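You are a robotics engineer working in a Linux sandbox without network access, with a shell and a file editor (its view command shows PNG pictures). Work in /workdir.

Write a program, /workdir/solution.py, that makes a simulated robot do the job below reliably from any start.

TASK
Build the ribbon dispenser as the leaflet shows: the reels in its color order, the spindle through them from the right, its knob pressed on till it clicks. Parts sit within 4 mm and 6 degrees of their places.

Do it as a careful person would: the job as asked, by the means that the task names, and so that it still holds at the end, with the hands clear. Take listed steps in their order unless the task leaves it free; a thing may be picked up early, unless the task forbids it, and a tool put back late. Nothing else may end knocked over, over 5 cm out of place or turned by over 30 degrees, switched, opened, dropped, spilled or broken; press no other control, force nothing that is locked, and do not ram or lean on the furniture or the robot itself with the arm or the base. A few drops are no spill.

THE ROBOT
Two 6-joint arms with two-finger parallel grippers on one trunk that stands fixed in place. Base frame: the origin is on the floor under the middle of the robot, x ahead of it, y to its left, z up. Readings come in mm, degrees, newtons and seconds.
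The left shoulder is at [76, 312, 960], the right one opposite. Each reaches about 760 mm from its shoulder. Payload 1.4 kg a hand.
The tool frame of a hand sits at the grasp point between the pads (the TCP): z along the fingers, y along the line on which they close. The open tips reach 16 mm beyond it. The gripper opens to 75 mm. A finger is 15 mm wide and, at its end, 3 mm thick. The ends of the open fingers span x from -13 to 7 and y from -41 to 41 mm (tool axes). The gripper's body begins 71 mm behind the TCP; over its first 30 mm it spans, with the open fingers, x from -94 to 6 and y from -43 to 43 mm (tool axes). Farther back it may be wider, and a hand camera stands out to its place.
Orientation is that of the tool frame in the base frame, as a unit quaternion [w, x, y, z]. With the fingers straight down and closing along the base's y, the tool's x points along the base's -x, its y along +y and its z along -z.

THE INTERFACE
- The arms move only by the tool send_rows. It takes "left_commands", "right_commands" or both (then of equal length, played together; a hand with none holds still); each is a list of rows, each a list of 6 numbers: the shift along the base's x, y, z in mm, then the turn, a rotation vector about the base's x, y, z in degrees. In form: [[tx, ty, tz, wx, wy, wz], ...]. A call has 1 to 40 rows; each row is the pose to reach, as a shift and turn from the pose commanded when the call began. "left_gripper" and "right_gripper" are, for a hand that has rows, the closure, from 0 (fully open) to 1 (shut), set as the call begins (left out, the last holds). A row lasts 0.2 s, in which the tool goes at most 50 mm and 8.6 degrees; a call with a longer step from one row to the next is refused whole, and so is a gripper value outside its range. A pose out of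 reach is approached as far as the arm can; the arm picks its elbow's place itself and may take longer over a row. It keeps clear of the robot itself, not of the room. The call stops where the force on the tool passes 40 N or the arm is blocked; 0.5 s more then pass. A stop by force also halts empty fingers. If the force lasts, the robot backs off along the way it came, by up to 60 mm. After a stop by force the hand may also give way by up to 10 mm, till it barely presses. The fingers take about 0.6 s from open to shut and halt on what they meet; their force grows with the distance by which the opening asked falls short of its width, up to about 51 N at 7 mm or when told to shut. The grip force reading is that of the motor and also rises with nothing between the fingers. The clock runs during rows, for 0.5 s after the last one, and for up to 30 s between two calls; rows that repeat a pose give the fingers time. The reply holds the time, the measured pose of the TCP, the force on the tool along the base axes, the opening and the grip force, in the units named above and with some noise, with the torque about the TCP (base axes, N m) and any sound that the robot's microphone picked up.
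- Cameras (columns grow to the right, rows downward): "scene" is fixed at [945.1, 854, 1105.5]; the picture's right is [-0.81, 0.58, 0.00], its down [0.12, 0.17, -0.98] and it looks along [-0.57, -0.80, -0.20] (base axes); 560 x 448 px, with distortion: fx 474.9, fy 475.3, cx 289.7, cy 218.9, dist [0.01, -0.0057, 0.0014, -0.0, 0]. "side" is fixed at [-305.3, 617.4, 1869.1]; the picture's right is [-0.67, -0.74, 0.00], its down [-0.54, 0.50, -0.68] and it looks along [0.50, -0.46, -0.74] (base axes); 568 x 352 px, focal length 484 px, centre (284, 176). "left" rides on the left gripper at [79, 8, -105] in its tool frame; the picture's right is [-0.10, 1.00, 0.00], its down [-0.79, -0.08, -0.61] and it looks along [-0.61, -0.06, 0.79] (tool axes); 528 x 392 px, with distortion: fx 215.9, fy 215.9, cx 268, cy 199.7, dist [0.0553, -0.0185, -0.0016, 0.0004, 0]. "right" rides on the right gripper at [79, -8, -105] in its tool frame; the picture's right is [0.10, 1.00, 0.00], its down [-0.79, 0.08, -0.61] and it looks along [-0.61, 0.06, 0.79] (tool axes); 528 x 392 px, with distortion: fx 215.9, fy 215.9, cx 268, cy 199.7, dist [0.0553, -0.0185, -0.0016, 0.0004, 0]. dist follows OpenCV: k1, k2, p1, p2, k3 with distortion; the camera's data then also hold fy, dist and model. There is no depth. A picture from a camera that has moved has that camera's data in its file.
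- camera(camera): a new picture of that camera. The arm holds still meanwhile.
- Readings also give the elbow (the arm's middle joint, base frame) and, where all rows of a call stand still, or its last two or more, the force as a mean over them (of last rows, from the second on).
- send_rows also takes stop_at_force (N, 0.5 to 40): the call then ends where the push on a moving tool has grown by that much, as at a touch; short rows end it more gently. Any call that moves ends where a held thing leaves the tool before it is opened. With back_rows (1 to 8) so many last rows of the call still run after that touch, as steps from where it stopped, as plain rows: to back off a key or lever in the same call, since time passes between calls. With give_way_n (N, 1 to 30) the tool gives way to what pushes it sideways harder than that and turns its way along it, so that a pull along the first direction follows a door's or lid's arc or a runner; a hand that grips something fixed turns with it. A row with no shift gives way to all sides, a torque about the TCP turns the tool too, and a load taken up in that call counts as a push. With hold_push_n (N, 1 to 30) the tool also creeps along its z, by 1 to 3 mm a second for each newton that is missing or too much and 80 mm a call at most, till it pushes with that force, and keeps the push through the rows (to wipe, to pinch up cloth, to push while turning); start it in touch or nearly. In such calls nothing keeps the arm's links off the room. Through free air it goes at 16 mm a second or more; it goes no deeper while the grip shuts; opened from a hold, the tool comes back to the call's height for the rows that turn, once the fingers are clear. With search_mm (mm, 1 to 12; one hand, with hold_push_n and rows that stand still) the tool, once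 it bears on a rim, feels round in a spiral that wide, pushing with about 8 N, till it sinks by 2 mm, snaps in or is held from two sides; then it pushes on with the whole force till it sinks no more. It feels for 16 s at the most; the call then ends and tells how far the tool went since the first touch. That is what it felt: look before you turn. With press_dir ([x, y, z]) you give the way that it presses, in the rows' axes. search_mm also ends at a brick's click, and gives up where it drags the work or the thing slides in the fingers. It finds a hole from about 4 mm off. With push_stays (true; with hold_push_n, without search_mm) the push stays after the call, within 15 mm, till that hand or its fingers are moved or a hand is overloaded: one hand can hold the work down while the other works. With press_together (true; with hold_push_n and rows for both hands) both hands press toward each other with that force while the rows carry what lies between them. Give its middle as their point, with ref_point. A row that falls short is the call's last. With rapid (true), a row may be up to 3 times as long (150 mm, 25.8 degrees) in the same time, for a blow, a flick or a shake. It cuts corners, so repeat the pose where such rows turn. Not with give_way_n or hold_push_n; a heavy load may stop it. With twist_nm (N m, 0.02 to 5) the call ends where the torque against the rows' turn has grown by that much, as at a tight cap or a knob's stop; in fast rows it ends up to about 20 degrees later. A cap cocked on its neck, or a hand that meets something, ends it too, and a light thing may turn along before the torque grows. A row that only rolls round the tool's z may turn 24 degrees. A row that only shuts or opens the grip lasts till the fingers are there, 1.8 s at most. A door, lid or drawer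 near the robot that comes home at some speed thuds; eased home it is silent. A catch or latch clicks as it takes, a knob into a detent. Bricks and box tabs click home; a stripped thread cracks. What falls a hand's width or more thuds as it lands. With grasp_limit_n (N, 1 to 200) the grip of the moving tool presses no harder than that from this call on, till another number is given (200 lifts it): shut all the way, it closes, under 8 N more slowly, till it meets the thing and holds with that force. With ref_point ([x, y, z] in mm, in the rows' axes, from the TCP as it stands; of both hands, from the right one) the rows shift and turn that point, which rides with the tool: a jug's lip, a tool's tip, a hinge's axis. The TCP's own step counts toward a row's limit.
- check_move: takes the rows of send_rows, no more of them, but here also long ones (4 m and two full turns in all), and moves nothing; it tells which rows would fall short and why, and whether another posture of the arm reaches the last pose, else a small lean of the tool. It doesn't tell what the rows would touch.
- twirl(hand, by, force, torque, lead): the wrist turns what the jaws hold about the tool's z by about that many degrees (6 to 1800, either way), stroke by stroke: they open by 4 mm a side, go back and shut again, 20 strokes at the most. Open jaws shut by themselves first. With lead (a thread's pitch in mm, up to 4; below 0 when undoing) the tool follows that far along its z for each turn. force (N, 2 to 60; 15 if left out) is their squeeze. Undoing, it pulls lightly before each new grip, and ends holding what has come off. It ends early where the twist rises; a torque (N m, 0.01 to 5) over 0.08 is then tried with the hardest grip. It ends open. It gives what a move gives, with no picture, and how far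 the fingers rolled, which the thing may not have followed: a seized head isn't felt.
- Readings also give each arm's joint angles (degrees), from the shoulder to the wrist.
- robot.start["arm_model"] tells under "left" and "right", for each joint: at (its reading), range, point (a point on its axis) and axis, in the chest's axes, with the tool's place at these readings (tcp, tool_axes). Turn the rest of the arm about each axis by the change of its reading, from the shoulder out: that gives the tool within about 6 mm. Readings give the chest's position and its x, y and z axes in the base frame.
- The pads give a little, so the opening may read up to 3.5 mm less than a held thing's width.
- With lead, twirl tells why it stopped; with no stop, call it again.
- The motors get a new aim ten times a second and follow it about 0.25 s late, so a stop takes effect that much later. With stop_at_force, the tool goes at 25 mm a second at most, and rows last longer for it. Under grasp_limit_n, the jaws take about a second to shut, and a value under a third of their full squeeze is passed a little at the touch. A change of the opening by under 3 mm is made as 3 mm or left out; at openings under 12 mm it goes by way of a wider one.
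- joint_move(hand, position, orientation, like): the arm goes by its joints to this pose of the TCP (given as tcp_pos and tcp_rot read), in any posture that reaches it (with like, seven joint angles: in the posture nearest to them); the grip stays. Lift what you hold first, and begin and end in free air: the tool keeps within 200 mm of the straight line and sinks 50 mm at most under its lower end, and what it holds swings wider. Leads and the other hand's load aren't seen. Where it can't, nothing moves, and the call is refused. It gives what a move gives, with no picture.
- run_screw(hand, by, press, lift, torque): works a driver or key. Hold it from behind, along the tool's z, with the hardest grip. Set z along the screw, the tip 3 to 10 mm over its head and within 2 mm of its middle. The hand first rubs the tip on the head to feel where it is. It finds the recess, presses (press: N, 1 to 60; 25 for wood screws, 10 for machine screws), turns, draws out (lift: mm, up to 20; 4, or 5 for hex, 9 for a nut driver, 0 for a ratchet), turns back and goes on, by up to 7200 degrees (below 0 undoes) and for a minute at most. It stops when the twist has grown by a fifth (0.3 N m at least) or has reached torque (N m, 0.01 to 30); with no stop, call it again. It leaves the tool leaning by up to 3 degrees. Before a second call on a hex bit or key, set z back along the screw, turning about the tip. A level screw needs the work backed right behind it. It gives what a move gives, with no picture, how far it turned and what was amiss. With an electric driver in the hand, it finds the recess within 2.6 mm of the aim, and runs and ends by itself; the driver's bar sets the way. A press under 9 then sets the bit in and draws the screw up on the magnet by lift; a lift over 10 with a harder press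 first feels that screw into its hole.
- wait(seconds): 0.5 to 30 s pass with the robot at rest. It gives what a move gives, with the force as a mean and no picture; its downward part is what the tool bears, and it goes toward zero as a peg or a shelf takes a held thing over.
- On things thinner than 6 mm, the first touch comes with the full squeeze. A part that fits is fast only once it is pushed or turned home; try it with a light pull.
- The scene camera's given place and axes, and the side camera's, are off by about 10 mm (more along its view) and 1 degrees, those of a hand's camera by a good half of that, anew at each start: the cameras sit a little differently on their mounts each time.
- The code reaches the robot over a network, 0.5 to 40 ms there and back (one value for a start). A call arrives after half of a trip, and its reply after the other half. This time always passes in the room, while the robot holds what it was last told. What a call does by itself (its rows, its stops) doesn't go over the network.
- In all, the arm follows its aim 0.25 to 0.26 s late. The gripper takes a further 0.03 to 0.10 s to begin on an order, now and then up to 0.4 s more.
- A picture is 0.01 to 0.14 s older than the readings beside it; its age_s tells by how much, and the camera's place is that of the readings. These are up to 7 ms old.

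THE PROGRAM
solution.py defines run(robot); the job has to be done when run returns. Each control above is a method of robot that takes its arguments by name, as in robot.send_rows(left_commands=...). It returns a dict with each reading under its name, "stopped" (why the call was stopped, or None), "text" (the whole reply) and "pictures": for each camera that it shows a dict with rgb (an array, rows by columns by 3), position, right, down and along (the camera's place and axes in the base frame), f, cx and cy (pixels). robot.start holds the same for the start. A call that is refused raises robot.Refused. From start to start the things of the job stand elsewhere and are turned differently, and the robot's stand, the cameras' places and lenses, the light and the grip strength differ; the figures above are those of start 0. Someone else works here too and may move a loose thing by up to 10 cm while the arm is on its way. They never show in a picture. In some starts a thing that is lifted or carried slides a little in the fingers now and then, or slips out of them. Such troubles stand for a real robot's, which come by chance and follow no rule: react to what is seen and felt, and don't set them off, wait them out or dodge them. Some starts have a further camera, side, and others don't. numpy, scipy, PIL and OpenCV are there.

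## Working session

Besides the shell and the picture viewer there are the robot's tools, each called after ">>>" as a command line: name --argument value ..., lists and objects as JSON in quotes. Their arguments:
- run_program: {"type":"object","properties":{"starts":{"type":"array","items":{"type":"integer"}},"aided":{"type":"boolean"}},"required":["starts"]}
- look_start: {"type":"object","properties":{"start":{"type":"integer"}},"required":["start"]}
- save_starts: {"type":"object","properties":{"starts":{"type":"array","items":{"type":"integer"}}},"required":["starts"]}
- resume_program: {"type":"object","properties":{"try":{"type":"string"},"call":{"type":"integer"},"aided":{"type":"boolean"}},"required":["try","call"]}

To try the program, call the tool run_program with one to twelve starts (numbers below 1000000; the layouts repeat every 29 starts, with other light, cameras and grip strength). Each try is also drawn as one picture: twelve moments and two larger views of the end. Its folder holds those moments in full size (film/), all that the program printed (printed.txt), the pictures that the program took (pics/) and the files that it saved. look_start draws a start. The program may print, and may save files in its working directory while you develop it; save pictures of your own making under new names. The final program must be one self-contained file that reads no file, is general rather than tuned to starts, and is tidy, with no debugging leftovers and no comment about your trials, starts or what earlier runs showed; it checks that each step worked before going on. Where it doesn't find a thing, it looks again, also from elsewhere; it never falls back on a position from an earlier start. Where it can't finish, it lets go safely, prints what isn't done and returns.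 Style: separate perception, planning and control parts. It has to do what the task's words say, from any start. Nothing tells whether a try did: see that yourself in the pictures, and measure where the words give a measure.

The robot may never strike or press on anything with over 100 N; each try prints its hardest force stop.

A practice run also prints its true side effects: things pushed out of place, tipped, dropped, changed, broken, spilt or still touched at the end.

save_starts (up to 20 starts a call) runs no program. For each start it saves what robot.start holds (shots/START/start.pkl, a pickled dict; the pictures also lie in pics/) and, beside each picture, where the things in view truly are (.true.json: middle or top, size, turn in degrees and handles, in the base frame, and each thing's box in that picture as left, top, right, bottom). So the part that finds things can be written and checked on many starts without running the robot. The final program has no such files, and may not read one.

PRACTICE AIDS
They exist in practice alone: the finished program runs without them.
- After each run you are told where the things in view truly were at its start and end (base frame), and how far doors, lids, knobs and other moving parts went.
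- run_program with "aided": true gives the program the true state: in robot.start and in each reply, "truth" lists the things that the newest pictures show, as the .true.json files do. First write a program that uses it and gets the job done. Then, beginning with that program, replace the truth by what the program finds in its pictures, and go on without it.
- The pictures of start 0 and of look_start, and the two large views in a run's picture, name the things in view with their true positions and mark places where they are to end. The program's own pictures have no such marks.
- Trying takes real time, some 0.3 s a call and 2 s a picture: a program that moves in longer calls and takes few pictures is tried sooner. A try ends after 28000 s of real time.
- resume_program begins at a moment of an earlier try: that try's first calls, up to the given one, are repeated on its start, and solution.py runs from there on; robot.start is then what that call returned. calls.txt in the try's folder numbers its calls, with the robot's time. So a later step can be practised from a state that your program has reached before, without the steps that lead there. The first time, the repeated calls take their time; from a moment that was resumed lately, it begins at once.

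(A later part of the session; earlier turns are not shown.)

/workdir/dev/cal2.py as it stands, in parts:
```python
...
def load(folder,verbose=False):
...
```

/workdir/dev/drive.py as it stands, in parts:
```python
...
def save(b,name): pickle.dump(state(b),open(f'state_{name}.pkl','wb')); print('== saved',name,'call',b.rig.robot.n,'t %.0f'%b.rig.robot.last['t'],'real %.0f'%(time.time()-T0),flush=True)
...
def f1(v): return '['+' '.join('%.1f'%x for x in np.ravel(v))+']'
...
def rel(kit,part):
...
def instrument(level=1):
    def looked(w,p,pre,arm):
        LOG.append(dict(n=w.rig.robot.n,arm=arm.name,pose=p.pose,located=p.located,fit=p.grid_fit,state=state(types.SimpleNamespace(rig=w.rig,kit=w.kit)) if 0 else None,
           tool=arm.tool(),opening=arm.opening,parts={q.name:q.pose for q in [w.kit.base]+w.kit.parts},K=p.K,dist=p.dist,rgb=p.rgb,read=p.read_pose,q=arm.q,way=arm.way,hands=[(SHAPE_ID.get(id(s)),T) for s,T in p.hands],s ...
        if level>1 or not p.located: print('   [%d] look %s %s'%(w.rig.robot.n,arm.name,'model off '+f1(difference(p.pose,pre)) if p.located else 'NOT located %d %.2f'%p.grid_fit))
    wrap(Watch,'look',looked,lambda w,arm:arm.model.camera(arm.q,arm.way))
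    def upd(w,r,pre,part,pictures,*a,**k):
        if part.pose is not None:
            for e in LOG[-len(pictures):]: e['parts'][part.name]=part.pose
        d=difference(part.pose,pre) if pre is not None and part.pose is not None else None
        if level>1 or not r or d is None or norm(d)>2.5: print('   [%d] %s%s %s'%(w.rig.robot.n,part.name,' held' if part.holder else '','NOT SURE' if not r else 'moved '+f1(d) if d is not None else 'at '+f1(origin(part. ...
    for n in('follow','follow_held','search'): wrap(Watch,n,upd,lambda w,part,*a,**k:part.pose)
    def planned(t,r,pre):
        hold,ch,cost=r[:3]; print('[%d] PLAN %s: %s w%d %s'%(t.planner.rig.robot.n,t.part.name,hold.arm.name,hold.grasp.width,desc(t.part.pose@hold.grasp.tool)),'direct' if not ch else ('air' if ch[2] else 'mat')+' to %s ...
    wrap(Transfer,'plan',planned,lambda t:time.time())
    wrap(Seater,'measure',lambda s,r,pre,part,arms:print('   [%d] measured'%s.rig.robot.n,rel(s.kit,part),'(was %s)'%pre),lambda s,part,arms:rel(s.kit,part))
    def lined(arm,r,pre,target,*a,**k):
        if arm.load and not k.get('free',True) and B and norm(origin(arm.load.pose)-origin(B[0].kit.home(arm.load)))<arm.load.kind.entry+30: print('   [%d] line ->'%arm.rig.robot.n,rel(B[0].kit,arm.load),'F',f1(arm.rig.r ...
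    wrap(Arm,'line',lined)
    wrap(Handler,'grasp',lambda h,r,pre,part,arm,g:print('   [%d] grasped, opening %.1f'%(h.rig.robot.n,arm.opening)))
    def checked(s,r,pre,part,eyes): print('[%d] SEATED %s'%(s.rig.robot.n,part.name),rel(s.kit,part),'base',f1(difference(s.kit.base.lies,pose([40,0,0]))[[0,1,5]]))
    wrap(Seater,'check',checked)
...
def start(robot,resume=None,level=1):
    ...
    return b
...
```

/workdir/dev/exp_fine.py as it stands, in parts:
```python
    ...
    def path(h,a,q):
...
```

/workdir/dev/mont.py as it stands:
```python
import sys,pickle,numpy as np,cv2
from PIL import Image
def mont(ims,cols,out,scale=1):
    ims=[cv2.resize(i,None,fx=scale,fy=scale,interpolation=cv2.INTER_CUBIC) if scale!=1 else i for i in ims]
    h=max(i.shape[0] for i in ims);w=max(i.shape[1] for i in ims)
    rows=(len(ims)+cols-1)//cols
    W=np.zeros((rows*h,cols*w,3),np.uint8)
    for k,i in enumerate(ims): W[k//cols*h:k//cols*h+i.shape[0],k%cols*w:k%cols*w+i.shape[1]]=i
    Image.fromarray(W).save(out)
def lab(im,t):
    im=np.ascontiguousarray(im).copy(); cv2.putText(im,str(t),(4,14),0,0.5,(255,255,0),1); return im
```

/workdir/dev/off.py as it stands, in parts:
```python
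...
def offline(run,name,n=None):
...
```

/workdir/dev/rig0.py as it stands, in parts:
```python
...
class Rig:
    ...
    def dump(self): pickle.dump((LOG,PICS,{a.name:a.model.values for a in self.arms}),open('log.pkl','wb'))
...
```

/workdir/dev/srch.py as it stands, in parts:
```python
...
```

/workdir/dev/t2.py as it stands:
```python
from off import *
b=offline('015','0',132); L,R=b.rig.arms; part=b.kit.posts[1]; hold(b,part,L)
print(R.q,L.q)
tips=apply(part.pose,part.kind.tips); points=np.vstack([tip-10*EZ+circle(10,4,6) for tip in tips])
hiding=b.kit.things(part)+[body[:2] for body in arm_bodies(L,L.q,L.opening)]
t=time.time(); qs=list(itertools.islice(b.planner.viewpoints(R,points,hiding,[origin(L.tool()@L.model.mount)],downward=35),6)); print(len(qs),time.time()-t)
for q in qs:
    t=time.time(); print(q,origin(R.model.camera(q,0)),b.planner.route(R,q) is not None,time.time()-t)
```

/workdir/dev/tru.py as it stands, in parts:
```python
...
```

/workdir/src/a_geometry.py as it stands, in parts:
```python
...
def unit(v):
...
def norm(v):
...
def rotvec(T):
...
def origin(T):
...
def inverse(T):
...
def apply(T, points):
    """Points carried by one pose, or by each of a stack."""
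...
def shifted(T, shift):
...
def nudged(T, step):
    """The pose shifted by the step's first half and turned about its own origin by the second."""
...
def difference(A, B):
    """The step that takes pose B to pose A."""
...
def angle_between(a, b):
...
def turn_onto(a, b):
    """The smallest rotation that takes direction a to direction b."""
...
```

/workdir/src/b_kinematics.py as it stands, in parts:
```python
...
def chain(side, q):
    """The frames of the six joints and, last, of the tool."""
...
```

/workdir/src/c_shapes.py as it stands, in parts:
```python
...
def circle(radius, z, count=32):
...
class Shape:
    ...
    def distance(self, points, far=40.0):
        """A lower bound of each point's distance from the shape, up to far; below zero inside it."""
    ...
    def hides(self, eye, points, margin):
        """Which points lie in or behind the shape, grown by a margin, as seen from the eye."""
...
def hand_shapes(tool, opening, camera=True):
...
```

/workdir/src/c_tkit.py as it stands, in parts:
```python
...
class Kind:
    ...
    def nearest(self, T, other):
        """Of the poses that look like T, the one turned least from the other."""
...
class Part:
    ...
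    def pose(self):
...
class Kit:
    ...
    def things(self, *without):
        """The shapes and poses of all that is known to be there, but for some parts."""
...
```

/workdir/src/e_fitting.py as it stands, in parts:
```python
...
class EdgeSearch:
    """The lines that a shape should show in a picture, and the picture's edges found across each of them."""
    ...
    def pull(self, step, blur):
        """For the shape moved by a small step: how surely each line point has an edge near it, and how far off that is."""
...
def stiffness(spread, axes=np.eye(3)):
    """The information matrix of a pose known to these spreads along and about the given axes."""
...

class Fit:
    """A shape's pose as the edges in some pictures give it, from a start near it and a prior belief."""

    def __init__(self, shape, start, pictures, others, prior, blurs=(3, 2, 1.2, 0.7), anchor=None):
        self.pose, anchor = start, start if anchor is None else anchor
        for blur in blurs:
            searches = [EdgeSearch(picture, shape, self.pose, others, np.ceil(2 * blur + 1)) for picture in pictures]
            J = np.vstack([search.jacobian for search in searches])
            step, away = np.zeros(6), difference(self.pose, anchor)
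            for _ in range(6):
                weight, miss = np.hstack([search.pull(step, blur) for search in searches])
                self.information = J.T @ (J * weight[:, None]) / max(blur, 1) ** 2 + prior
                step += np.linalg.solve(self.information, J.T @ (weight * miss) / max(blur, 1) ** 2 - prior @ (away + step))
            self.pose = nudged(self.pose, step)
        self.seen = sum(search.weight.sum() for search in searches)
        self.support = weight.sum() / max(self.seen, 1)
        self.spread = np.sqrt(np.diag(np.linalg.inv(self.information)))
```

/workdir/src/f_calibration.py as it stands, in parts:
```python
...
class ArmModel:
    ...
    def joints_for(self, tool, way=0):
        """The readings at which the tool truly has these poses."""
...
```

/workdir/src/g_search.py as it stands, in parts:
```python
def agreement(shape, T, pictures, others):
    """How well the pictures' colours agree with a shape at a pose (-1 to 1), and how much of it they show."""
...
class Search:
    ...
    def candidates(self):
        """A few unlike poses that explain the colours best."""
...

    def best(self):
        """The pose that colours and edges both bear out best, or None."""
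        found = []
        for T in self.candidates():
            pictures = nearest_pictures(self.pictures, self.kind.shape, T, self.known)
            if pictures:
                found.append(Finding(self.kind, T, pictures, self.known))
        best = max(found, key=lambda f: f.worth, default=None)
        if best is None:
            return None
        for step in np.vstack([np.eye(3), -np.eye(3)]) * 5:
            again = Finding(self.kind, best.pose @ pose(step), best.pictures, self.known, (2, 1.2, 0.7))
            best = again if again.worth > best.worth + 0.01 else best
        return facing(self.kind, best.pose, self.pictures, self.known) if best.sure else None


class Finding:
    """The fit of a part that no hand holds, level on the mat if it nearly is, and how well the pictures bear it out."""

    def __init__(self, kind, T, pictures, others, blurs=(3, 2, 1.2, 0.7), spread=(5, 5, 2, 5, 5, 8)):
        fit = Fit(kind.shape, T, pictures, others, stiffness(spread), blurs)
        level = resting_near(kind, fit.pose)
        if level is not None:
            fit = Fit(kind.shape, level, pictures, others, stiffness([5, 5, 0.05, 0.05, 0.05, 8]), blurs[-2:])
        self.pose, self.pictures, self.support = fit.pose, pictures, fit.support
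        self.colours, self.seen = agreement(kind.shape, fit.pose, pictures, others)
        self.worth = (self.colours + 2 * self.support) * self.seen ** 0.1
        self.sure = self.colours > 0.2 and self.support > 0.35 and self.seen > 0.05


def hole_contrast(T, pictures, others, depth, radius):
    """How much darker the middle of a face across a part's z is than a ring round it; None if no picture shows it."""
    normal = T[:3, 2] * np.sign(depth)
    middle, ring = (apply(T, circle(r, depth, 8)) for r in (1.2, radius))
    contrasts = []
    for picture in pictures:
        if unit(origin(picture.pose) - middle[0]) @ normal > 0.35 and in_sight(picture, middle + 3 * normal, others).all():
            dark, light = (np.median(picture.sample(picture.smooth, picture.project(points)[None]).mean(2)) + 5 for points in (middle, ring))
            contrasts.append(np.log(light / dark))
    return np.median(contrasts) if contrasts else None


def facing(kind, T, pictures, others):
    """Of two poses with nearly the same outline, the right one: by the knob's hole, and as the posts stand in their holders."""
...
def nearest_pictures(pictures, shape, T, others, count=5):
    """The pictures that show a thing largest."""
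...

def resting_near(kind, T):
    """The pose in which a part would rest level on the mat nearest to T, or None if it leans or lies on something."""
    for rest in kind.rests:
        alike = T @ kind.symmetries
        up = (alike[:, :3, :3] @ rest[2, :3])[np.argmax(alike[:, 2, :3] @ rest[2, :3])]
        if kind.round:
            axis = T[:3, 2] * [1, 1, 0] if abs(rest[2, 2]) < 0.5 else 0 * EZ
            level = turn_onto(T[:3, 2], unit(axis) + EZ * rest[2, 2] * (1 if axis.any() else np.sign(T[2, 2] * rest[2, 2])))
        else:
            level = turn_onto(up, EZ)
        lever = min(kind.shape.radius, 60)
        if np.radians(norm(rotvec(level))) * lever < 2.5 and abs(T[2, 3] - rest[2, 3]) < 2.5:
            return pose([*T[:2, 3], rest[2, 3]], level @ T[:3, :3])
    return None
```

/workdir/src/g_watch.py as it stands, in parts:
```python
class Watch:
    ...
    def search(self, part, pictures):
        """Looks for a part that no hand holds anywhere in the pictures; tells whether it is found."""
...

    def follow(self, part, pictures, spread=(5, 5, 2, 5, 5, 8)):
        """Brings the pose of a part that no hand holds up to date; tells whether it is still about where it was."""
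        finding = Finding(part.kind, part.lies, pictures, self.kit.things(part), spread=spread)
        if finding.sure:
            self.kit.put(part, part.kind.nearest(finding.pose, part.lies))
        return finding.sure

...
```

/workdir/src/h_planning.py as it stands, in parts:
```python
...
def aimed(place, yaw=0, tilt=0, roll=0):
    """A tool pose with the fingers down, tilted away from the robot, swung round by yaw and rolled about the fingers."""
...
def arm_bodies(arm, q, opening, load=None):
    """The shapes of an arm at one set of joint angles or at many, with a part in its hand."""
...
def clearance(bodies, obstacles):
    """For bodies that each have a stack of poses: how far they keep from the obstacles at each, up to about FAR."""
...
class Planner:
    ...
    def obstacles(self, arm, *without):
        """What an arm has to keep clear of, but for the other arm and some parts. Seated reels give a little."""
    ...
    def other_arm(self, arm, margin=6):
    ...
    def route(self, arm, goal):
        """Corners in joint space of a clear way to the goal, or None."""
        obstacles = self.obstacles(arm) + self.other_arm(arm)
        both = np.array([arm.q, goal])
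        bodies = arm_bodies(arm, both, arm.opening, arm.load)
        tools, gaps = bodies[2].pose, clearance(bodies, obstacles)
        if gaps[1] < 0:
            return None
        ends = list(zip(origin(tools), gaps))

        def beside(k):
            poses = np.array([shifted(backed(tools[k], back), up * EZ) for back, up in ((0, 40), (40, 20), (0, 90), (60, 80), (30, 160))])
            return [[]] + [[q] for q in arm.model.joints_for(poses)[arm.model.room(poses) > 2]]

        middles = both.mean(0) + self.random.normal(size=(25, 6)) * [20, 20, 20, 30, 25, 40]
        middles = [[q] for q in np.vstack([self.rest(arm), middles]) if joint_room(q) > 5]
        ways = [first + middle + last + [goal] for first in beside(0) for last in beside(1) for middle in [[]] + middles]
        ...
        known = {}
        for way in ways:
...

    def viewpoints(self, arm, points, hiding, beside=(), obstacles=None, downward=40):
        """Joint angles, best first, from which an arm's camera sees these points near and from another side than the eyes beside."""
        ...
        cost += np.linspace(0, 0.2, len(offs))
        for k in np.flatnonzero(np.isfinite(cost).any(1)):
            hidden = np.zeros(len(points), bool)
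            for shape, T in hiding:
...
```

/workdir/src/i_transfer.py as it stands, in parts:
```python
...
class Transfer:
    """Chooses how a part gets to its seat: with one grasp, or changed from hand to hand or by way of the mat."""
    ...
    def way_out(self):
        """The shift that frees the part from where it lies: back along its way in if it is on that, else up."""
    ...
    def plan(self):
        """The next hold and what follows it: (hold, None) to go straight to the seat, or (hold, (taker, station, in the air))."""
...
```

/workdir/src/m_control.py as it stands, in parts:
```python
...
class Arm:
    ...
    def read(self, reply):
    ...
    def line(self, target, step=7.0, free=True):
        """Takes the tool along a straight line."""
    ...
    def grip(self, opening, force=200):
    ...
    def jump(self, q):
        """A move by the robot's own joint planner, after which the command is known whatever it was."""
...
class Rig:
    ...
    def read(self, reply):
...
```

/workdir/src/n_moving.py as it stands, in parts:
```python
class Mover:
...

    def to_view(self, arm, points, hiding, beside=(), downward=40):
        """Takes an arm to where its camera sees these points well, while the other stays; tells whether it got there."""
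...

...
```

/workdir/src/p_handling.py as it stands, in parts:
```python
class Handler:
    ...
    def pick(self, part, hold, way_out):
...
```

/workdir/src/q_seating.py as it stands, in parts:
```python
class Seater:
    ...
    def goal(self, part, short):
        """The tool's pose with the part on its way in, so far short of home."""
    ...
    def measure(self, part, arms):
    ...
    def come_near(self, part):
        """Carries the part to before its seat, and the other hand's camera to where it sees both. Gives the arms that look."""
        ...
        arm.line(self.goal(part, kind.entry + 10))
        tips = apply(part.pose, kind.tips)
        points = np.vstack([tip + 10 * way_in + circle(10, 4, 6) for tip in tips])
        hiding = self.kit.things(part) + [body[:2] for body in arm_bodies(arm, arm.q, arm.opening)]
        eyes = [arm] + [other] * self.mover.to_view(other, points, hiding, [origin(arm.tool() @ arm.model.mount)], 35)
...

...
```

```bash
cd /workdir; python3 - <<'EOF'
p='/workdir/src/h_planning.py'; s=open(p).read()
old=s[s.index("        for k in np.flatnonzero(np.isfinite(cost).any(1)):\n            hidden"):]
new='''        obstacles = self.obstacles(arm) + self.other_arm(arm)
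        for shape, T, margin in obstacles:
            cost[shape.distance(apply(inverse(T), eyes), 100.0) < 45 + margin] = np.inf
        for k in np.flatnonzero(np.isfinite(cost).any(1)):
            hidden = np.zeros(len(points), bool)
            for shape, T in hiding:
                hidden |= shape.hides(apply(inverse(T), eyes[k]), apply(inverse(T), points), 2)
            alike = max([1 - np.sin(np.radians(angle_between(outward[k], eye - middle))) for eye in beside], default=0)
            cost[k] += 4 * hidden.mean() + 2.5 * alike + 0.1 * np.argsort(np.argsort(cost[k]))
        order = np.argsort(cost, axis=None)[:min(np.isfinite(cost).sum(), 2400)]
        for first in range(0, len(order), 60):
            q = arm.model.joints_for(tools.reshape(-1, 4, 4)[order[first:first + 60]])
            yield from q[clearance(arm_bodies(arm, q, arm.opening), obstacles) > 14]
'''
s=s.replace(old,new).replace("beside=(), obstacles=None, downward","beside=(), downward"); open(p,'w').write(s)
EOF
sed -i 's/^tips=.*/points=apply(part.pose,POST.skin[::12])/' dev/t2.py; python3 dev/t2.py
```

```text
[  5.37  35.12  99.23  36.94  38.68 -72.65] [ 31.93  27.15 103.73  20.41 105.51  28.4 ]
6 0.1677100658416748
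[ 26.84  34.33  90.2   21.88  45.3  -40.28] [  41.6  -149.6   136.73] True 0.03904128074645996
[ 24.46  44.02  58.78  47.1   56.71 -49.5 ] [ 109.63 -171.66  208.54] True 0.02345442771911621
[ 25.15  51.04  59.06  54.9   38.91 -64.53] [ 101.6  -141.7   136.73] True 0.035936832427978516
[ 24.27  31.1   95.82  12.52  37.18 -36.21] [  41.6  -149.6   136.73] True 0.03567147254943848
[ 22.29  39.81  64.89  40.61  47.97 -48.03] [ 109.63 -171.66  208.54] True 0.02486443519592285
[ 22.65  49.75  60.63  54.    29.68 -65.33] [ 101.6  -141.7   136.73] True 0.03601479530334473
```

```bash
cd /workdir; python3 - <<'EOF'
p='/workdir/src/e_fitting.py'; s=open(p).read()
old=s[s.index("class Fit:"):]
new='''class Fit:
    """A shape's pose as the edges in some pictures give it, from a start near it and a prior belief."""

    # The points of one edge err alike, so each counts for less than a measurement of its own.
    TRUST = 0.3

    def __init__(self, shape, start, pictures, others, prior, blurs=(3, 2, 1.2, 0.7)):
        self.pose = start
        for blur in blurs:
            searches = [EdgeSearch(picture, shape, self.pose, others, np.ceil(2 * blur + 1)) for picture in pictures]
            J = np.vstack([search.jacobian for search in searches])
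            step, away, trust = np.zeros(6), difference(self.pose, start), self.TRUST / max(blur, 1)
            for _ in range(6):
                weight, miss = np.hstack([search.pull(step, blur) for search in searches])
                information = trust * J.T @ (J * weight[:, None]) + prior
                step += np.linalg.solve(information, trust * J.T @ (weight * miss) - prior @ (away + step))
            self.pose = nudged(self.pose, step)
        self.support = weight.sum() / max(sum(search.weight.sum() for search in searches), 1)
        self.spread = np.sqrt(np.diag(np.linalg.inv(information)))


'''
open(p,'w').write(s.replace(old,new))

p='/workdir/src/g_search.py'; s=open(p).read()
old=s[s.index("    def best(self):"):s.index("def hole_contrast")]
new='''    def best(self):
        """The pose that colours and edges both bear out best, or None."""
        found = []
        for T in self.candidates():
            pictures = nearest_pictures(self.pictures, self.kind.shape, T, self.known)
            found += findings(self.kind, T, pictures, self.known) if pictures else []
        if not found:
            return None
        best = most_likely(found)
        for step in np.vstack([np.eye(3), -np.eye(3)]) * 5:
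            found += findings(self.kind, best.pose @ pose(step), best.pictures, self.known, (2, 1.2, 0.7))
        best = most_likely(found)
        return facing(self.kind, best.pose, self.pictures, self.known) if best.sure else None


class Finding:
    """A part's fit under one belief, and how well the pictures bear it out. A likelier belief gets a head start."""

    def __init__(self, kind, T, pictures, others, prior, head_start=0.0, blurs=(3, 2, 1.2, 0.7)):
        fit = Fit(kind.shape, T, pictures, others, prior, blurs)
        self.pose, self.pictures, self.support = fit.pose, pictures, fit.support
        self.colours, self.seen = agreement(kind.shape, fit.pose, pictures, others)
        self.worth = (self.colours + 2 * self.support) * self.seen ** 0.1 + head_start
        self.sure = self.colours > 0.2 and self.support > 0.35 and self.seen > 0.05


def most_likely(found):
    return max(found, key=lambda finding: finding.worth)


def unmoved(kind, axes=np.eye(3), scale=1):
    """The belief that a part is within a millimetre of where it was."""
    return stiffness(np.repeat([1, 57 / kind.shape.radius], 3) * scale, axes)


def findings(kind, T, pictures, others, blurs=(3, 2, 1.2, 0.7)):
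    """Fits of a part that no hand holds: in any pose near T, and resting level."""
    free = Finding(kind, T, pictures, others, stiffness([5, 5, 2, 5, 5, 8]), 0, blurs)
    level = [Finding(kind, rest, pictures, others, stiffness([5, 5, 0.05, 0.05, 0.05, 8]), 0.15, blurs) for rest in rests_near(kind, free.pose)]
    return level if kind is BASE_KIND and level else level + [free]


'''
s=s.replace(old,new)
old=s[s.index("def resting_near"):]
new='''def rests_near(kind, T):
    """The poses near T in which a part would rest level on the mat or on the table beside it."""
    floor = 0 if (abs(apply(T, kind.shape.middle)[:2]) < MAT_HALF + 8).all() else TABLE_TOP
    rests = []
    for rest in kind.rests:
        alike = T @ kind.symmetries
        up = (alike[:, :3, :3] @ rest[2, :3])[np.argmax(alike[:, 2, :3] @ rest[2, :3])]
        if kind.round:
            axis = T[:3, 2] * [1, 1, 0] if abs(rest[2, 2]) < 0.5 else 0 * EZ
            level = turn_onto(T[:3, 2], unit(axis) + EZ * rest[2, 2] * (1 if axis.any() else np.sign(T[2, 2] * rest[2, 2])))
        else:
            level = turn_onto(up, EZ)
        lever = kind.shape.radius * (0.4 if kind is KNOB_KIND else 1)
        if np.radians(norm(rotvec(level))) * lever < 14 and abs(T[2, 3] - rest[2, 3] - floor) < 6:
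            rests.append(pose([*T[:2, 3], rest[2, 3] + floor], level @ T[:3, :3]))
    return rests
'''
open(p,'w').write(s.replace(old,new))

p='/workdir/src/g_watch.py'; s=open(p).read()
old=s[s.index("    def follow(self"):]
new='''    def follow(self, part, pictures):
        """Brings a part's pose up to date, in the hand if it is held; tells whether it is still about where it was."""
        kind, T, others = part.kind, part.pose, self.kit.things(part)
        if part.holder:
            tool = part.holder.tool()
            found = [Finding(kind, T, pictures, others, unmoved(kind, tool, [1, 0.7, 1, 0.7, 1, 0.7]), 0.1),
                     Finding(kind, T, pictures, others, stiffness([4, 1.5, 4, 3, 8, 3], tool))]
        else:
            found = findings(kind, T, pictures, others)
            found += [Finding(kind, T, pictures, others, unmoved(kind), 0.1)] * (part is not self.kit.base)
        best = most_likely(found)
        if best.sure and part.holder:
            part.in_hand = inverse(tool) @ kind.nearest(best.pose, T)
        elif best.sure:
            self.kit.put(part, kind.nearest(best.pose, T))
        return best.sure
'''
open(p,'w').write(s.replace(old,new))
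for p in ('/workdir/src/p_handling.py','/workdir/src/q_seating.py'):
    s=open(p).read().replace('follow_held','follow'); open(p,'w').write(s)
p='/workdir/src/q_seating.py'; s=open(p).read()
s=s.replace('''        tips = apply(part.pose, kind.tips)
        points = np.vstack([tip + 10 * way_in + circle(10, 4, 6) for tip in tips])
''','''        points = np.vstack([apply(part.pose, part.shape.skin[::1 + len(part.shape.skin) // 20]), apply(part.pose, kind.tips).repeat(3, 0)])
''')
open(p,'w').write(s)
p='/workdir/dev/drive.py'; s=open(p).read().replace("('follow','follow_held','search')","('follow','search')"); open(p,'w').write(s)
EOF
python3 dev/srch.py
```

```text
0 24s . | top -8 -0 -4 3 35 3 | . | . | . | . | . | . | . | . | .
13 25s . | top -1 1 0 -3 -22 0 | . | . | . | . | . | . | . | . | .
15 21s . | top 0 -1 -1 -4 -0 -0 | . | . | . | . | . | . | . | . | knob 0 1 -5 -0 -0 0
23 20s . | top -1 -0 -0 1 5 0 | . | . | . | . | . | . | . | . | knob -0 -0 1 -0 0 -2
24 25s . | top NONE | . | . | . | . | . | . | . | spindle -0 -1 -1 -2 0 -1 | .
3 19s . | . | . | . | . | . | . | . | . | . | knob -46 445 -9 -0 0 0
8 28s . | . | . | . | . | . | . | . | . | . | knob -2 1 -3 -1 -2 0
9 27s . | top -9 2 -4 7 31 -1 | . | . | . | . | . | . | . | spindle -1 -0 -2 1 -0 1 | .
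```

```bash
cd /workdir; cat > solution.py <<'EOF'
import sys
sys.path.insert(0,'/workdir/dev')
from drive import *
@guarded
def run(robot):
    b=start(robot,'/workdir/runs/015_start5/state_survey.pkl',level=1); r=b.rig.robot
    part=b.kit.posts[0]; tr=Transfer(b.planner,part); hold,ch,_=tr.plan(); b.handler.pick(part,hold,tr.way_out())
    arm=part.holder; eyes=b.seater.come_near(part); save(b,'near')
    for off in [(0,0),(1.5,1.5),(-2,-1),(0,-2.5),(2.5,0)]:
        arm.line(shifted(b.seater.goal(part,18.5),[*off,0])); b.seater.measure(part,eyes); t=r.last['t']
        rep=r.send_rows(left_commands=[[0]*6]*3,search_mm=4,hold_push_n=6,press_dir=[0,0,-1]); b.rig.read(rep)
        print('SEARCH',off,'%.1fs'%(rep['t']-t),rep['stopped'],rel(b.kit,part),rep['left_contact_force'])
        b.seater.measure(part,eyes); print('   base',f1(difference(b.kit.base.lies,pose([40,0,0]))))
        rep=r.send_rows(left_commands=[[0,0,k*4,0,0,0] for k in range(1,13)]); b.rig.read(rep); print('   up',rel(b.kit,part))
        arm.jump(arm.q); arm.line(b.seater.goal(part,28))
EOF
```

```text
(no output)
```

>>> resume_program --try "015_start5" --call 40 --aided true

```text
start 5: the program ran to its end; ended at 209 s after 59 calls; force stops 0; side effects: ribbon post is still touched; picture: runs/016_start5/film.png
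truly, at the start (base frame, mm): dispenser base middle [455.0, 10.0, 771.0], turned -90.0 degrees; end post middle [505.0, 210.0, 799.0], turned -90.0 degrees; end post middle [505.0, 290.0, 799.0], turned -90.0 degrees; ribbon reel middle [403.0, -187.0, 760.0], turned 33.0 degrees; ribbon reel middle [341.0, 388.0, 760.0], turned -65.0 degrees; ribbon reel middle [398.0, -378.0, 760.0], turned 34.0 degrees; ribbon reel middle [299.0, 225.0, 760.0], turned 7.0 degrees; ribbon reel middle [410.0, 260.0, 760.0], turned -122.0 degrees; reel spindle middle [309.0, 5.0, 765.0], turned -180.0 degrees; top rail middle [586.0, -310.0, 758.0], turned -172.0 degrees; spindle knob middle [278.0, -223.0, 759.0], turned -18.0 degrees; ribbon dispenser board middle [415.0, 10.0, 752.0], turned -90.0 degrees
truly, at the end (base frame, mm): dispenser base middle [455.0, 10.0, 771.0], turned -90.0 degrees; end post middle [456.0, -72.0, 830.0], turned -90.0 degrees; end post middle [505.0, 290.0, 799.0], turned -90.0 degrees; ribbon reel middle [403.0, -187.0, 760.0], turned 33.0 degrees; ribbon reel middle [341.0, 388.0, 760.0], turned -65.0 degrees; ribbon reel middle [398.0, -378.0, 760.0], turned 34.0 degrees; ribbon reel middle [299.0, 225.0, 760.0], turned 7.0 degrees; ribbon reel middle [410.0, 260.0, 760.0], turned -122.0 degrees; reel spindle middle [309.0, 5.0, 765.0], turned -180.0 degrees; top rail middle [586.0, -309.0, 757.0], turned -172.0 degrees; spindle knob middle [278.0, -223.0, 759.0], turned -18.0 degrees; ribbon dispenser board middle [415.0, 10.0, 752.0], turned -90.0 degrees; ribbon dispenser leaflet middle [735.0, 37.0, 873.0], turned -97.0 degrees
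.1 -1.6 1.4 22.8] turn [0.4 0.8 0.2]
   [66] measured tips [0.7 1.4 17.1 0.7 1.5 17.1] turn [-0.1 0.0 0.1] (was tips [0.8 1.7 17.8 0.8 1.7 17.9] turn [0.1 -0.1 -0.0])
   [67] left hand out of reach, approached as far as the arm can: row 3 (row 3: the arm would meet the robot's body; short by 0.0 mm and 0.0 degrees)
SEARCH (1.5, 1.5) 13.0s None tips [0.1 0.6 4.7 0.1 0.6 4.8] turn [-0.6 -0.1 -0.0] [-0.8, -0.7, 1.5]
   [69] measured tips [0.1 0.3 5.5 0.1 0.3 5.6] turn [-0.8 -0.1 -0.0] (was tips [0.1 0.6 4.7 0.1 0.6 4.8] turn [-0.6 -0.1 -0.0])
   base [0.1 -0.1 0.0 -0.0 -0.0 -0.1]
   up tips [-3.2 4.1 20.6 -3.2 4.1 20.1] turn [0.3 0.9 -0.0]
   [75] measured tips [-1.6 1.4 15.7 -1.6 1.5 15.6] turn [0.3 0.3 0.3] (was tips [-2.1 0.3 16.7 -2.1 0.3 16.6] turn [0.2 0.2 0.1])
   [76] left hand out of reach, approached as far as the arm can: row 3 (row 3: the arm would meet the robot's body; short by 0.0 mm and 0.0 degrees)
SEARCH (-2, -1) 13.0s None tips [-0.5 0.2 4.2 -0.5 0.3 4.3] turn [-0.2 -0.3 0.3] [0.4, 0.0, 2.7]
   [78] measured tips [0.0 0.1 4.9 0.0 0.2 5.1] turn [-0.3 -0.3 0.2] (was tips [-0.5 0.2 4.2 -0.5 0.3 4.3] turn [-0.2 -0.3 0.3])
   base [0.2 -0.2 -0.0 -0.0 -0.0 -0.1]
   up tips [-0.8 0.8 23.4 -0.8 0.9 23.3] turn [0.3 0.3 0.2]
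   [84] measured tips [-1.1 0.8 15.1 -1.1 1.0 15.0] turn [0.5 0.2 0.3] (was tips [-0.9 0.5 16.2 -0.9 0.6 16.0] turn [0.4 0.3 0.2])
   [85] left hand out of reach, approached as far as the arm can: row 3 (row 3: the arm would meet the robot's body; short by 0.0 mm and 0.0 degrees)
SEARCH (0, -2.5) 13.0s None tips [-0.1 0.1 -0.6 -0.1 0.3 -0.4] turn [-0.1 -0.4 0.4] [1.1, -0.8, 2.5]
   [87] measured tips [0.4 -0.0 0.9 0.4 0.2 1.2] turn [-0.2 -0.7 0.4] (was tips [-0.1 0.1 -0.6 -0.1 0.3 -0.4] turn [-0.1 -0.4 0.4])
   base [0.2 -0.1 -0.0 -0.0 -0.0 -0.1]
   up tips [-1.2 1.3 19.9 -1.2 1.4 19.9] turn [0.6 0.0 0.4]
   [93] measured tips [0.4 1.1 16.5 0.4 1.0 16.1] turn [0.4 0.9 -0.1] (was tips [1.1 0.5 17.7 1.1 0.5 17.6] turn [0.3 0.3 -0.1])
   [94] left hand out of reach, approached as far as the arm can: row 3 (row 3: the arm would meet the robot's body; short by 0.0 mm and 0.0 degrees)
SEARCH (2.5, 0) 13.0s None tips [-0.2 0.8 0.7 -0.2 0.7 0.5] turn [-0.0 0.6 -0.2] [-0.3, -0.1, 1.3]
   [96] measured tips [0.2 0.3 1.6 0.2 0.2 1.5] turn [-0.2 0.2 -0.2] (was tips [-0.2 0.8 0.7 -0.2 0.7 0.5] turn [-0.0 0.6 -0.2])
   base [0.2 -0.1 0.0 -0.0 -0.0 -0.1]
   up tips [-0.8 1.3 22.3 -0.8 1.2 21.9] turn [0.5 0.9 -0.2]
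calls 99 pictures 26 real 185
```

```bash
cd /workdir; head -16 runs/016_start5/printed.txt | cut -c1-200; sed -n 1,200p runs/016_start5/calls.txt | sed -n 8,36p | tr '\n' ';'
```

```text
[40] PLAN right post: left w12 yaw-0 tilt30 direct cost 0.0  0.1s
   [46] grasped, opening 11.5
   [50] measured tips [-0.2 2.4 39.8 -0.2 2.4 39.5] turn [0.6 0.6 0.1] (was tips [-0.4 2.3 39.0 -0.4 2.3 38.9] turn [0.4 0.3 0.1])
   [54] measured tips [3.7 0.8 24.7 3.7 1.1 25.1] turn [0.2 -0.9 0.5] (was tips [0.9 0.8 25.3 0.9 0.9 25.3] turn [0.1 0.0 0.1])
== saved near call 54 t 107 real 50
   [57] measured tips [-0.3 0.2 16.0 -0.3 0.2 15.9] turn [0.1 0.2 0.1] (was tips [-0.0 0.9 16.6 -0.0 0.9 16.6] turn [0.2 0.2 -0.0])
   [58] left hand out of reach, approached as far as the arm can: row 3 (row 3: the arm would meet the robot's body; short by 0.0 mm and 0.0 degrees)
SEARCH (0, 0) 13.0s None tips [-0.2 0.4 2.6 -0.2 0.5 2.6] turn [-0.3 -0.0 0.2] [-1.2, 0.3, 2.5]
   [60] measured tips [0.1 -0.0 3.7 0.1 0.1 3.7] turn [-0.4 0.0 0.3] (was tips [-0.2 0.4 2.6 -0.2 0.5 2.6] turn [-0.3 -0.0 0.2])
   base [0.1 0.0 0.0 -0.0 -0.0 -0.1]
   up tips [-1.6 1.3 23.1 -1.6 1.4 22.8] turn [0.4 0.8 0.2]
   [66] measured tips [0.7 1.4 17.1 0.7 1.5 17.1] turn [-0.1 0.0 0.1] (was tips [0.8 1.7 17.8 0.8 1.7 17.9] turn [0.1 -0.1 -0.0])
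   [67] left hand out of reach, approached as far as the arm can: row 3 (row 3: the arm would meet the robot's body; short by 0.0 mm and 0.0 degrees)
SEARCH (1.5, 1.5) 13.0s None tips [0.1 0.6 4.7 0.1 0.6 4.8] turn [-0.6 -0.1 -0.0] [-0.8, -0.7, 1.5]
   [69] measured tips [0.1 0.3 5.5 0.1 0.3 5.6] turn [-0.8 -0.1 -0.0] (was tips [0.1 0.6 4.7 0.1 0.6 4.8] turn [-0.6 -0.1 -0.0])
   base [0.1 -0.1 0.0 -0.0 -0.0 -0.1]
8 10.9 s camera;9 13.3 s send_rows;10 13.3 s camera;11 16.7 s send_rows;12 16.8 s camera;13 21.8 s send_rows;14 21.8 s camera;15 27.0 s send_rows;16 27.0 s camera;17 33.2 s send_rows;18 33.2 s camera;19 37.5 s send_rows;20 37.5 s camera;21 40.3 s send_rows;22 43.0 s send_rows;23 43.1 s camera;24 46.1 s send_rows;25 46.1 s camera;26 49.3 s send_rows;27 49.3 s camera;28 51.7 s send_rows;29 51.7 s camera;30 55.1 s send_rows;31 55.1 s camera;32 60.1 s send_rows;33 60.2 s camera;34 65.3 s send_rows;35 65.4 s camera;36 71.6 s send_rows;
```

```bash
cd /workdir; cat > dev/t2.py <<'EOF'
from off import *
import lib
b=offline('016','near'); L,R=b.rig.arms; lib.FAR=120.
print(L.q,R.q,origin(chain(1,L.q)[[3,6]]),origin(chain(-1,R.q)[[3,6]]))
for dz in (0,-20,-40,-60):
    q=L.model.joints_for(shifted(L.tool(),dz*EZ)); A=arm_bodies(L,q[None],12); Bb=arm_bodies(R,R.q,75)
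    tab=np.array([[clearance([a._replace(margin=0)],[c._replace(margin=0)])[0] for c in Bb] for a in A]); print(dz,tab.min(),np.unravel_index(tab.argmin(),tab.shape),clearance(A,[Obstacle(TRUNK,L.model.stand,0)]))
EOF
python3 dev/t2.py; grep -rn "would meet" runs/*/printed.txt | grep -v 016_ | cut -c1-260 | head -8; ls dev/*.py | xargs grep -ln check_move; grep -ln check_move runs/*/solution.py
```

```text
[ 48.09  50.97  62.28  41.09 113.08  44.2 ] [  5.84  40.48  80.7   41.81  39.   -67.91] [[ 376.53  -52.64 1084.68]
 [ 454.19  -83.81  855.58]] [[ 489.81 -256.02 1085.26]
 [ 524.73 -148.32  879.29]]
0 24.709397287782625 (np.int64(2), np.int64(0)) [120.]
-20 20.71537480242867 (np.int64(2), np.int64(0)) [120.]
-40 16.681891305526115 (np.int64(2), np.int64(0)) [120.]
-60 15.543225362790034 (np.int64(2), np.int64(0)) [120.]
runs/011_start5/printed.txt:29:[400. -60. 770.] [120. -60. 770.] right hand would fall short: row 2 (row 2: the arm would meet the robot's body; short by 150.0 mm and 0.0 degrees; no clear posture reaches the last pose from here)
runs/011_start5/printed.txt:30:[400. -60. 770.] [120. -60. 770.] right hand would fall short: row 2 (row 2: the arm would meet the robot's body; short by 198.0 mm and 0.0 degrees; no clear posture reaches the last pose from here)
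runs/011_start5/printed.txt:31:[400. -60. 770.] [120. -60. 770.] right hand would fall short: row 2 (row 2: the arm would meet the robot's body; short by 116.0 mm and 0.0 degrees; no clear posture reaches the last pose from here)
runs/011_start5/printed.txt:32:[400. -60. 810.] [120. -60. 810.] right hand would fall short: row 2 (row 2: the arm would meet the robot's body; short by 60.0 mm and 0.0 degrees; no clear posture reaches the last pose from here)
runs/011_start5/printed.txt:33:[400. -60. 810.] [120. -60. 810.] right hand would fall short: row 2 (row 2: the arm would meet the robot's body; short by 198.0 mm and 0.0 degrees; no clear posture reaches the last pose from here)
runs/011_start5/printed.txt:34:[400. -60. 810.] [120. -60. 810.] right hand would fall short: row 2 (row 2: the arm would meet the robot's body; short by 115.0 mm and 0.0 degrees; no clear posture reaches the last pose from here)
runs/011_start5/printed.txt:35:[400. -60. 850.] [120. -60. 850.] right hand would fall short: row 2 (row 2: the arm would meet the robot's body; short by 53.0 mm and 0.0 degrees; no clear posture reaches the last pose from here)
runs/011_start5/printed.txt:36:[400. -60. 850.] [120. -60. 850.] right hand would fall short: row 2 (row 2: the arm would meet the robot's body; short by 59.0 mm and 0.0 degrees; no clear posture reaches the last pose from here)
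runs/004_start4/solution.py
runs/010_start5/solution.py
runs/011_start5/solution.py
```

```bash
cd /workdir; ls runs/016_start5/film; python3 -c "
from PIL import Image
import glob
f=sorted(glob.glob('runs/016_start5/film/*'))[-2]; im=Image.open(f); print(im.size); im.save('view/a.png')"
```

```text
00_0s.png
01_13s.png
02_27s.png
03_46s.png
04_60s.png
05_72s.png
06_86s.png
07_99s.png
08_122s.png
09_150s.png
10_183s.png
11_209s.png
(640, 400)
```

View /workdir/view/a.png

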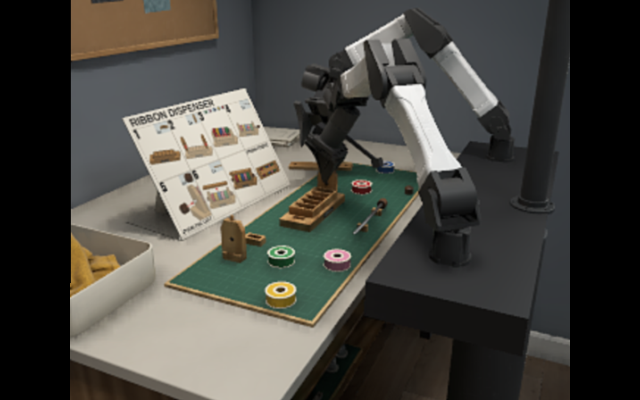

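```bash
cd /workdir; grep -n -B3 -A8 check_move runs/011_start5/solution.py | head -50; sed -n '1,4p;60,66p' runs/011_start5/printed.txt | cut -c1-330
```

```text
17-    PR=[]
18-    def probe(a,via,T):
19-        T0=chain(a.side,a.aim)[6]
20:        t=robot.check_move(**{a.name+'_commands':[difference(v,T0).tolist() for v in via+[T]]})['text']
21-        PR.append((a.name,via[-1],T,t,L.aim.copy(),R.aim.copy(),L.opening,R.opening)); print(origin(via[-1]),origin(T),t[:230])
22-    for y in(-60,-200,-325,-480):
23-        for z in(770,810,850,900):
24-            for yaw,tilt,roll in((0,10,0),(0,35,0),(0,10,80)):
25-                probe(R,[aimed([400,y,z],yaw,tilt,0,roll)],aimed([120,y,z],yaw,tilt,0,roll))
26-    for x in(200,230,260): 
27-        for roll in(0,40,-40): probe(R,[aimed([x,-325,1000],0,10,0,roll)],aimed([x,-325,760],0,10,0,roll))
28-    for g in(75,20):
cal left True 2417 0.80 [ 75.75 -46.95  10.22  -1.53   2.08  -0.34] [ 0 -5]
cal left True 1562 0.91 [-1.99 -0.76 -1.48  0.37 -0.03 -0.33] [  0 -15]
cal left True 2860 0.91 [-0.8   1.74 -1.73  0.06 -0.13  0.  ] [0 0]
cal left True 2459 0.86 [-0.21 -0.1   1.85  0.23  0.19  0.08] [0 0]
[ 400. -325.  850.] [ 120. -325.  850.] right hand would fall short: row 2 (row 2: the arm would meet the robot's body; short by 135.0 mm and 0.0 degrees; no clear posture reaches the last pose from here)
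[ 400. -325.  850.] [ 120. -325.  850.] right hand would fall short: row 2 (row 2: the arm would meet the robot's body; short by 93.0 mm and 0.0 degrees; no clear posture reaches the last pose from here)
[ 400. -325.  900.] [ 120. -325.  900.] right hand would fall short: row 2 (row 2: the arm would meet the robot's body; short by 110.0 mm and 0.0 degrees; no clear posture reaches the last pose from here)
[ 400. -325.  900.] [ 120. -325.  900.] right hand would fall short: row 2 (row 2: the arm would meet the robot's body; short by 155.0 mm and 0.0 degrees; no clear posture reaches the last pose from here)
[ 400. -325.  900.] [ 120. -325.  900.] right hand would fall short: row 2 (row 2: the arm would meet the robot's body; short by 79.0 mm and 0.0 degrees; no clear posture reaches the last pose from here)
[ 400. -480.  770.] [ 120. -480.  770.] right hand would fall short: row 2 (row 2: the arm would meet the robot's body; short by 61.0 mm and 0.0 degrees; no clear posture reaches the last pose from here; it does with the tool turned by [21.0, 21.0, 4.0] degrees about th
[ 400. -480.  770.] [ 120. -480.  770.] right hand would fall short: row 2 (row 2: the arm would meet the robot's body; short by 85.0 mm and 0.0 degrees; no clear posture reaches the last pose from here; it does with the tool turned by [17.0, 21.0, 12.0] degrees about t
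```

```bash
cd /workdir; cat > dev/probe.py <<'EOF'
from lib import *
import lib,re
lib.FAR=150.
def nominal(side,q,opening):
    F=chain(side,q); return [Obstacle(s,T,0) for s,T in hand_shapes(F[...,6,:,:],opening)]+[Obstacle(WRIST_LINK,F[...,3,:,:],0),Obstacle(FOREARM_LINK,F[...,2,:,:],0)]
LEFTS=[(aimed([430,0,900],-35,30,35),22),(aimed([400,20,930],-70,55,0),22),(aimed([420,30,900],-60,50,70),56),(aimed([400,0,920],-30,10,-40),12)]
def probes(T,op,n,seed):
    r=np.random.default_rng(seed); ql=joints_for(1,T)[0]; A=nominal(1,ql,op); out=[]
    while len(out)<n:
        G=aimed(origin(T)+r.normal(size=3)*[45,35,45]+[0,0,25],r.uniform(-20,120),r.uniform(0,75),r.uniform(-130,130)); d=unit(r.normal(size=3)*.5+[0,-1,0]); V=shifted(G,150*d)
        q,room=joints_for(-1,np.array([G,V]))
        if room.min()<6: continue
        c=clearance(nominal(-1,q,50),A)
        if c[0]<0 and c[1]>50: out.append((V,G))
    return out
def run(robot):
    rig=Rig(robot); L,R=rig.arms; D=[]
    R.jump(joints_for(-1,aimed([330,-330,1000],20,25))[0]); R.grip(50)
    for k,(T,op) in enumerate(LEFTS):
        L.grip(op); L.jump(joints_for(1,T)[0]); T0=chain(-1,R.command)[6]
        for V,G in probes(T,op,90,k):
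            t=robot.check_move(right_commands=[difference(x,T0).tolist() for x in(V,G)])['text']; D.append((L.command,L.q,op,V,G,t))
    pickle.dump(D,open('probes.pkl','wb'))
if __name__=='__main__': print([joints_for(1,T)[1] for T,_ in LEFTS]); t=time.time(); probes(*LEFTS[0],10,0); print(time.time()-t)
EOF
python3 dev/probe.py; printf "import sys\nsys.path.insert(0,'/workdir/dev')\nfrom probe import run\n" > solution.py
```

```text
[np.float64(32.710808099549226), np.float64(46.48795823719002), np.float64(46.027962210970045), np.float64(16.434508385614954)]
0.04573535919189453
```

>>> run_program --starts '[5]' --aided true

```text
start 5: the program ran to its end; ended at 29 s after 370 calls; force stops 0; side effects: none; picture: runs/017_start5/film.png
truly, at the start (base frame, mm): dispenser base middle [455.0, 10.0, 771.0], turned -90.0 degrees; end post middle [505.0, 210.0, 799.0], turned -90.0 degrees; end post middle [505.0, 290.0, 799.0], turned -90.0 degrees; ribbon reel middle [403.0, -187.0, 760.0], turned 33.0 degrees; ribbon reel middle [341.0, 388.0, 760.0], turned -65.0 degrees; ribbon reel middle [398.0, -378.0, 760.0], turned 34.0 degrees; ribbon reel middle [299.0, 225.0, 760.0], turned 7.0 degrees; ribbon reel middle [410.0, 260.0, 760.0], turned -122.0 degrees; reel spindle middle [309.0, 5.0, 765.0], turned -180.0 degrees; top rail middle [586.0, -310.0, 758.0], turned -172.0 degrees; spindle knob middle [278.0, -223.0, 759.0], turned -18.0 degrees; ribbon dispenser board middle [415.0, 10.0, 752.0], turned -90.0 degrees
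truly, at the end (base frame, mm): dispenser base middle [455.0, 10.0, 771.0], turned -90.0 degrees; end post middle [505.0, 210.0, 799.0], turned -90.0 degrees; end post middle [505.0, 290.0, 799.0], turned -90.0 degrees; ribbon reel middle [403.0, -187.0, 760.0], turned 33.0 degrees; ribbon reel middle [341.0, 388.0, 760.0], turned -65.0 degrees; ribbon reel middle [398.0, -378.0, 760.0], turned 34.0 degrees; ribbon reel middle [299.0, 225.0, 760.0], turned 7.0 degrees; ribbon reel middle [410.0, 260.0, 760.0], turned -122.0 degrees; reel spindle middle [309.0, 5.0, 765.0], turned -180.0 degrees; top rail middle [586.0, -310.0, 758.0], turned -172.0 degrees; spindle knob middle [278.0, -223.0, 759.0], turned -18.0 degrees; ribbon dispenser board middle [415.0, 10.0, 752.0], turned -90.0 degrees; ribbon dispenser leaflet middle [735.0, 37.0, 873.0], turned -97.0 degrees
```

```bash
cd /workdir; cat > dev/probe2.py <<'EOF'
from probe import *
import collections
D=pickle.load(open('/workdir/runs/017_start5/probes.pkl','rb')); names=['f','f','palm','cam','wrist','fore']
print(collections.Counter(re.sub(r'[-\d.]+','#',d[-1])[:120] for d in D).most_common(6))
S=[]
for qc,q,op,V,G,t in D:
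    if 'row 1' in t: continue
    m=re.search(r'row 2: the arm would meet.*?short by ([\d.]+) mm',t)
    if not m and 'short' in t: continue
    T=shifted(G,unit(origin(V)-origin(G))*(float(m.group(1)) if m else 0)); qr=joints_for(-1,T)[0]
    A=nominal(1,qc,op); Bb=nominal(-1,qr[None],50); tab=np.array([[clearance([c],[a])[0] for c in Bb] for a in A])
    S.append((bool(m),tab,qc,qr,op))
pickle.dump(S,open('/workdir/dev/probes.pkl','wb'))
st=[s for s in S if s[0]]; print(len(S),len(st))
mins=np.array([s[1].min() for s in st]); print(np.percentile(mins,[5,25,50,75,90,97,100]))
by=collections.defaultdict(list)
for s in st:
    i,j=np.unravel_index(s[1].argmin(),(6,6)); by[tuple(sorted((names[i],names[j])))].append(s[1].min())
for k,v in by.items(): print(k,len(v),np.percentile(v,[10,50,90,100]))
EOF
python3 dev/probe2.py
```

```text
[('every row is in reach', 231), ('right hand would fall short: row # (row #: the arm would meet the other arm; short by # mm and # degrees; no clear postu', 120), ("right hand would fall short: row # (row #: the arm would meet the robot's body; short by # mm and # degrees; another pos", 4), ('right hand would fall short: row # (row #: the arm would meet the other arm; short by # mm and # degrees; another postur', 2), ("right hand would fall short: row #, # (row #: the arm would meet the robot's body; short by # mm and # degrees; another ", 1), ('right hand would fall short: row #, # (row #: the arm would meet the other arm; short by # mm and # degrees; no clear po', 1)]
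353 122
[-17.08 -13.95  -7.18   3.94  19.93  39.76  61.59]
('f', 'palm') 69 [-14.88 -11.49  21.42  61.59]
('cam', 'f') 6 [-13.37  -8.22  12.11  26.48]
('cam', 'cam') 3 [-8.8  -8.42  3.58  6.58]
('cam', 'wrist') 4 [ 1.81  8.2  14.6  16.26]
('palm', 'palm') 20 [-14.54  -9.95   0.9   25.43]
('palm', 'wrist') 3 [11.04 21.18 46.67 53.04]
('f', 'wrist') 5 [ 2.8   4.02  9.64 13.16]
('cam', 'palm') 5 [-16.25  -9.7   19.39  33.69]
('f', 'f') 7 [-5.9  -3.56  2.96 10.02]
```

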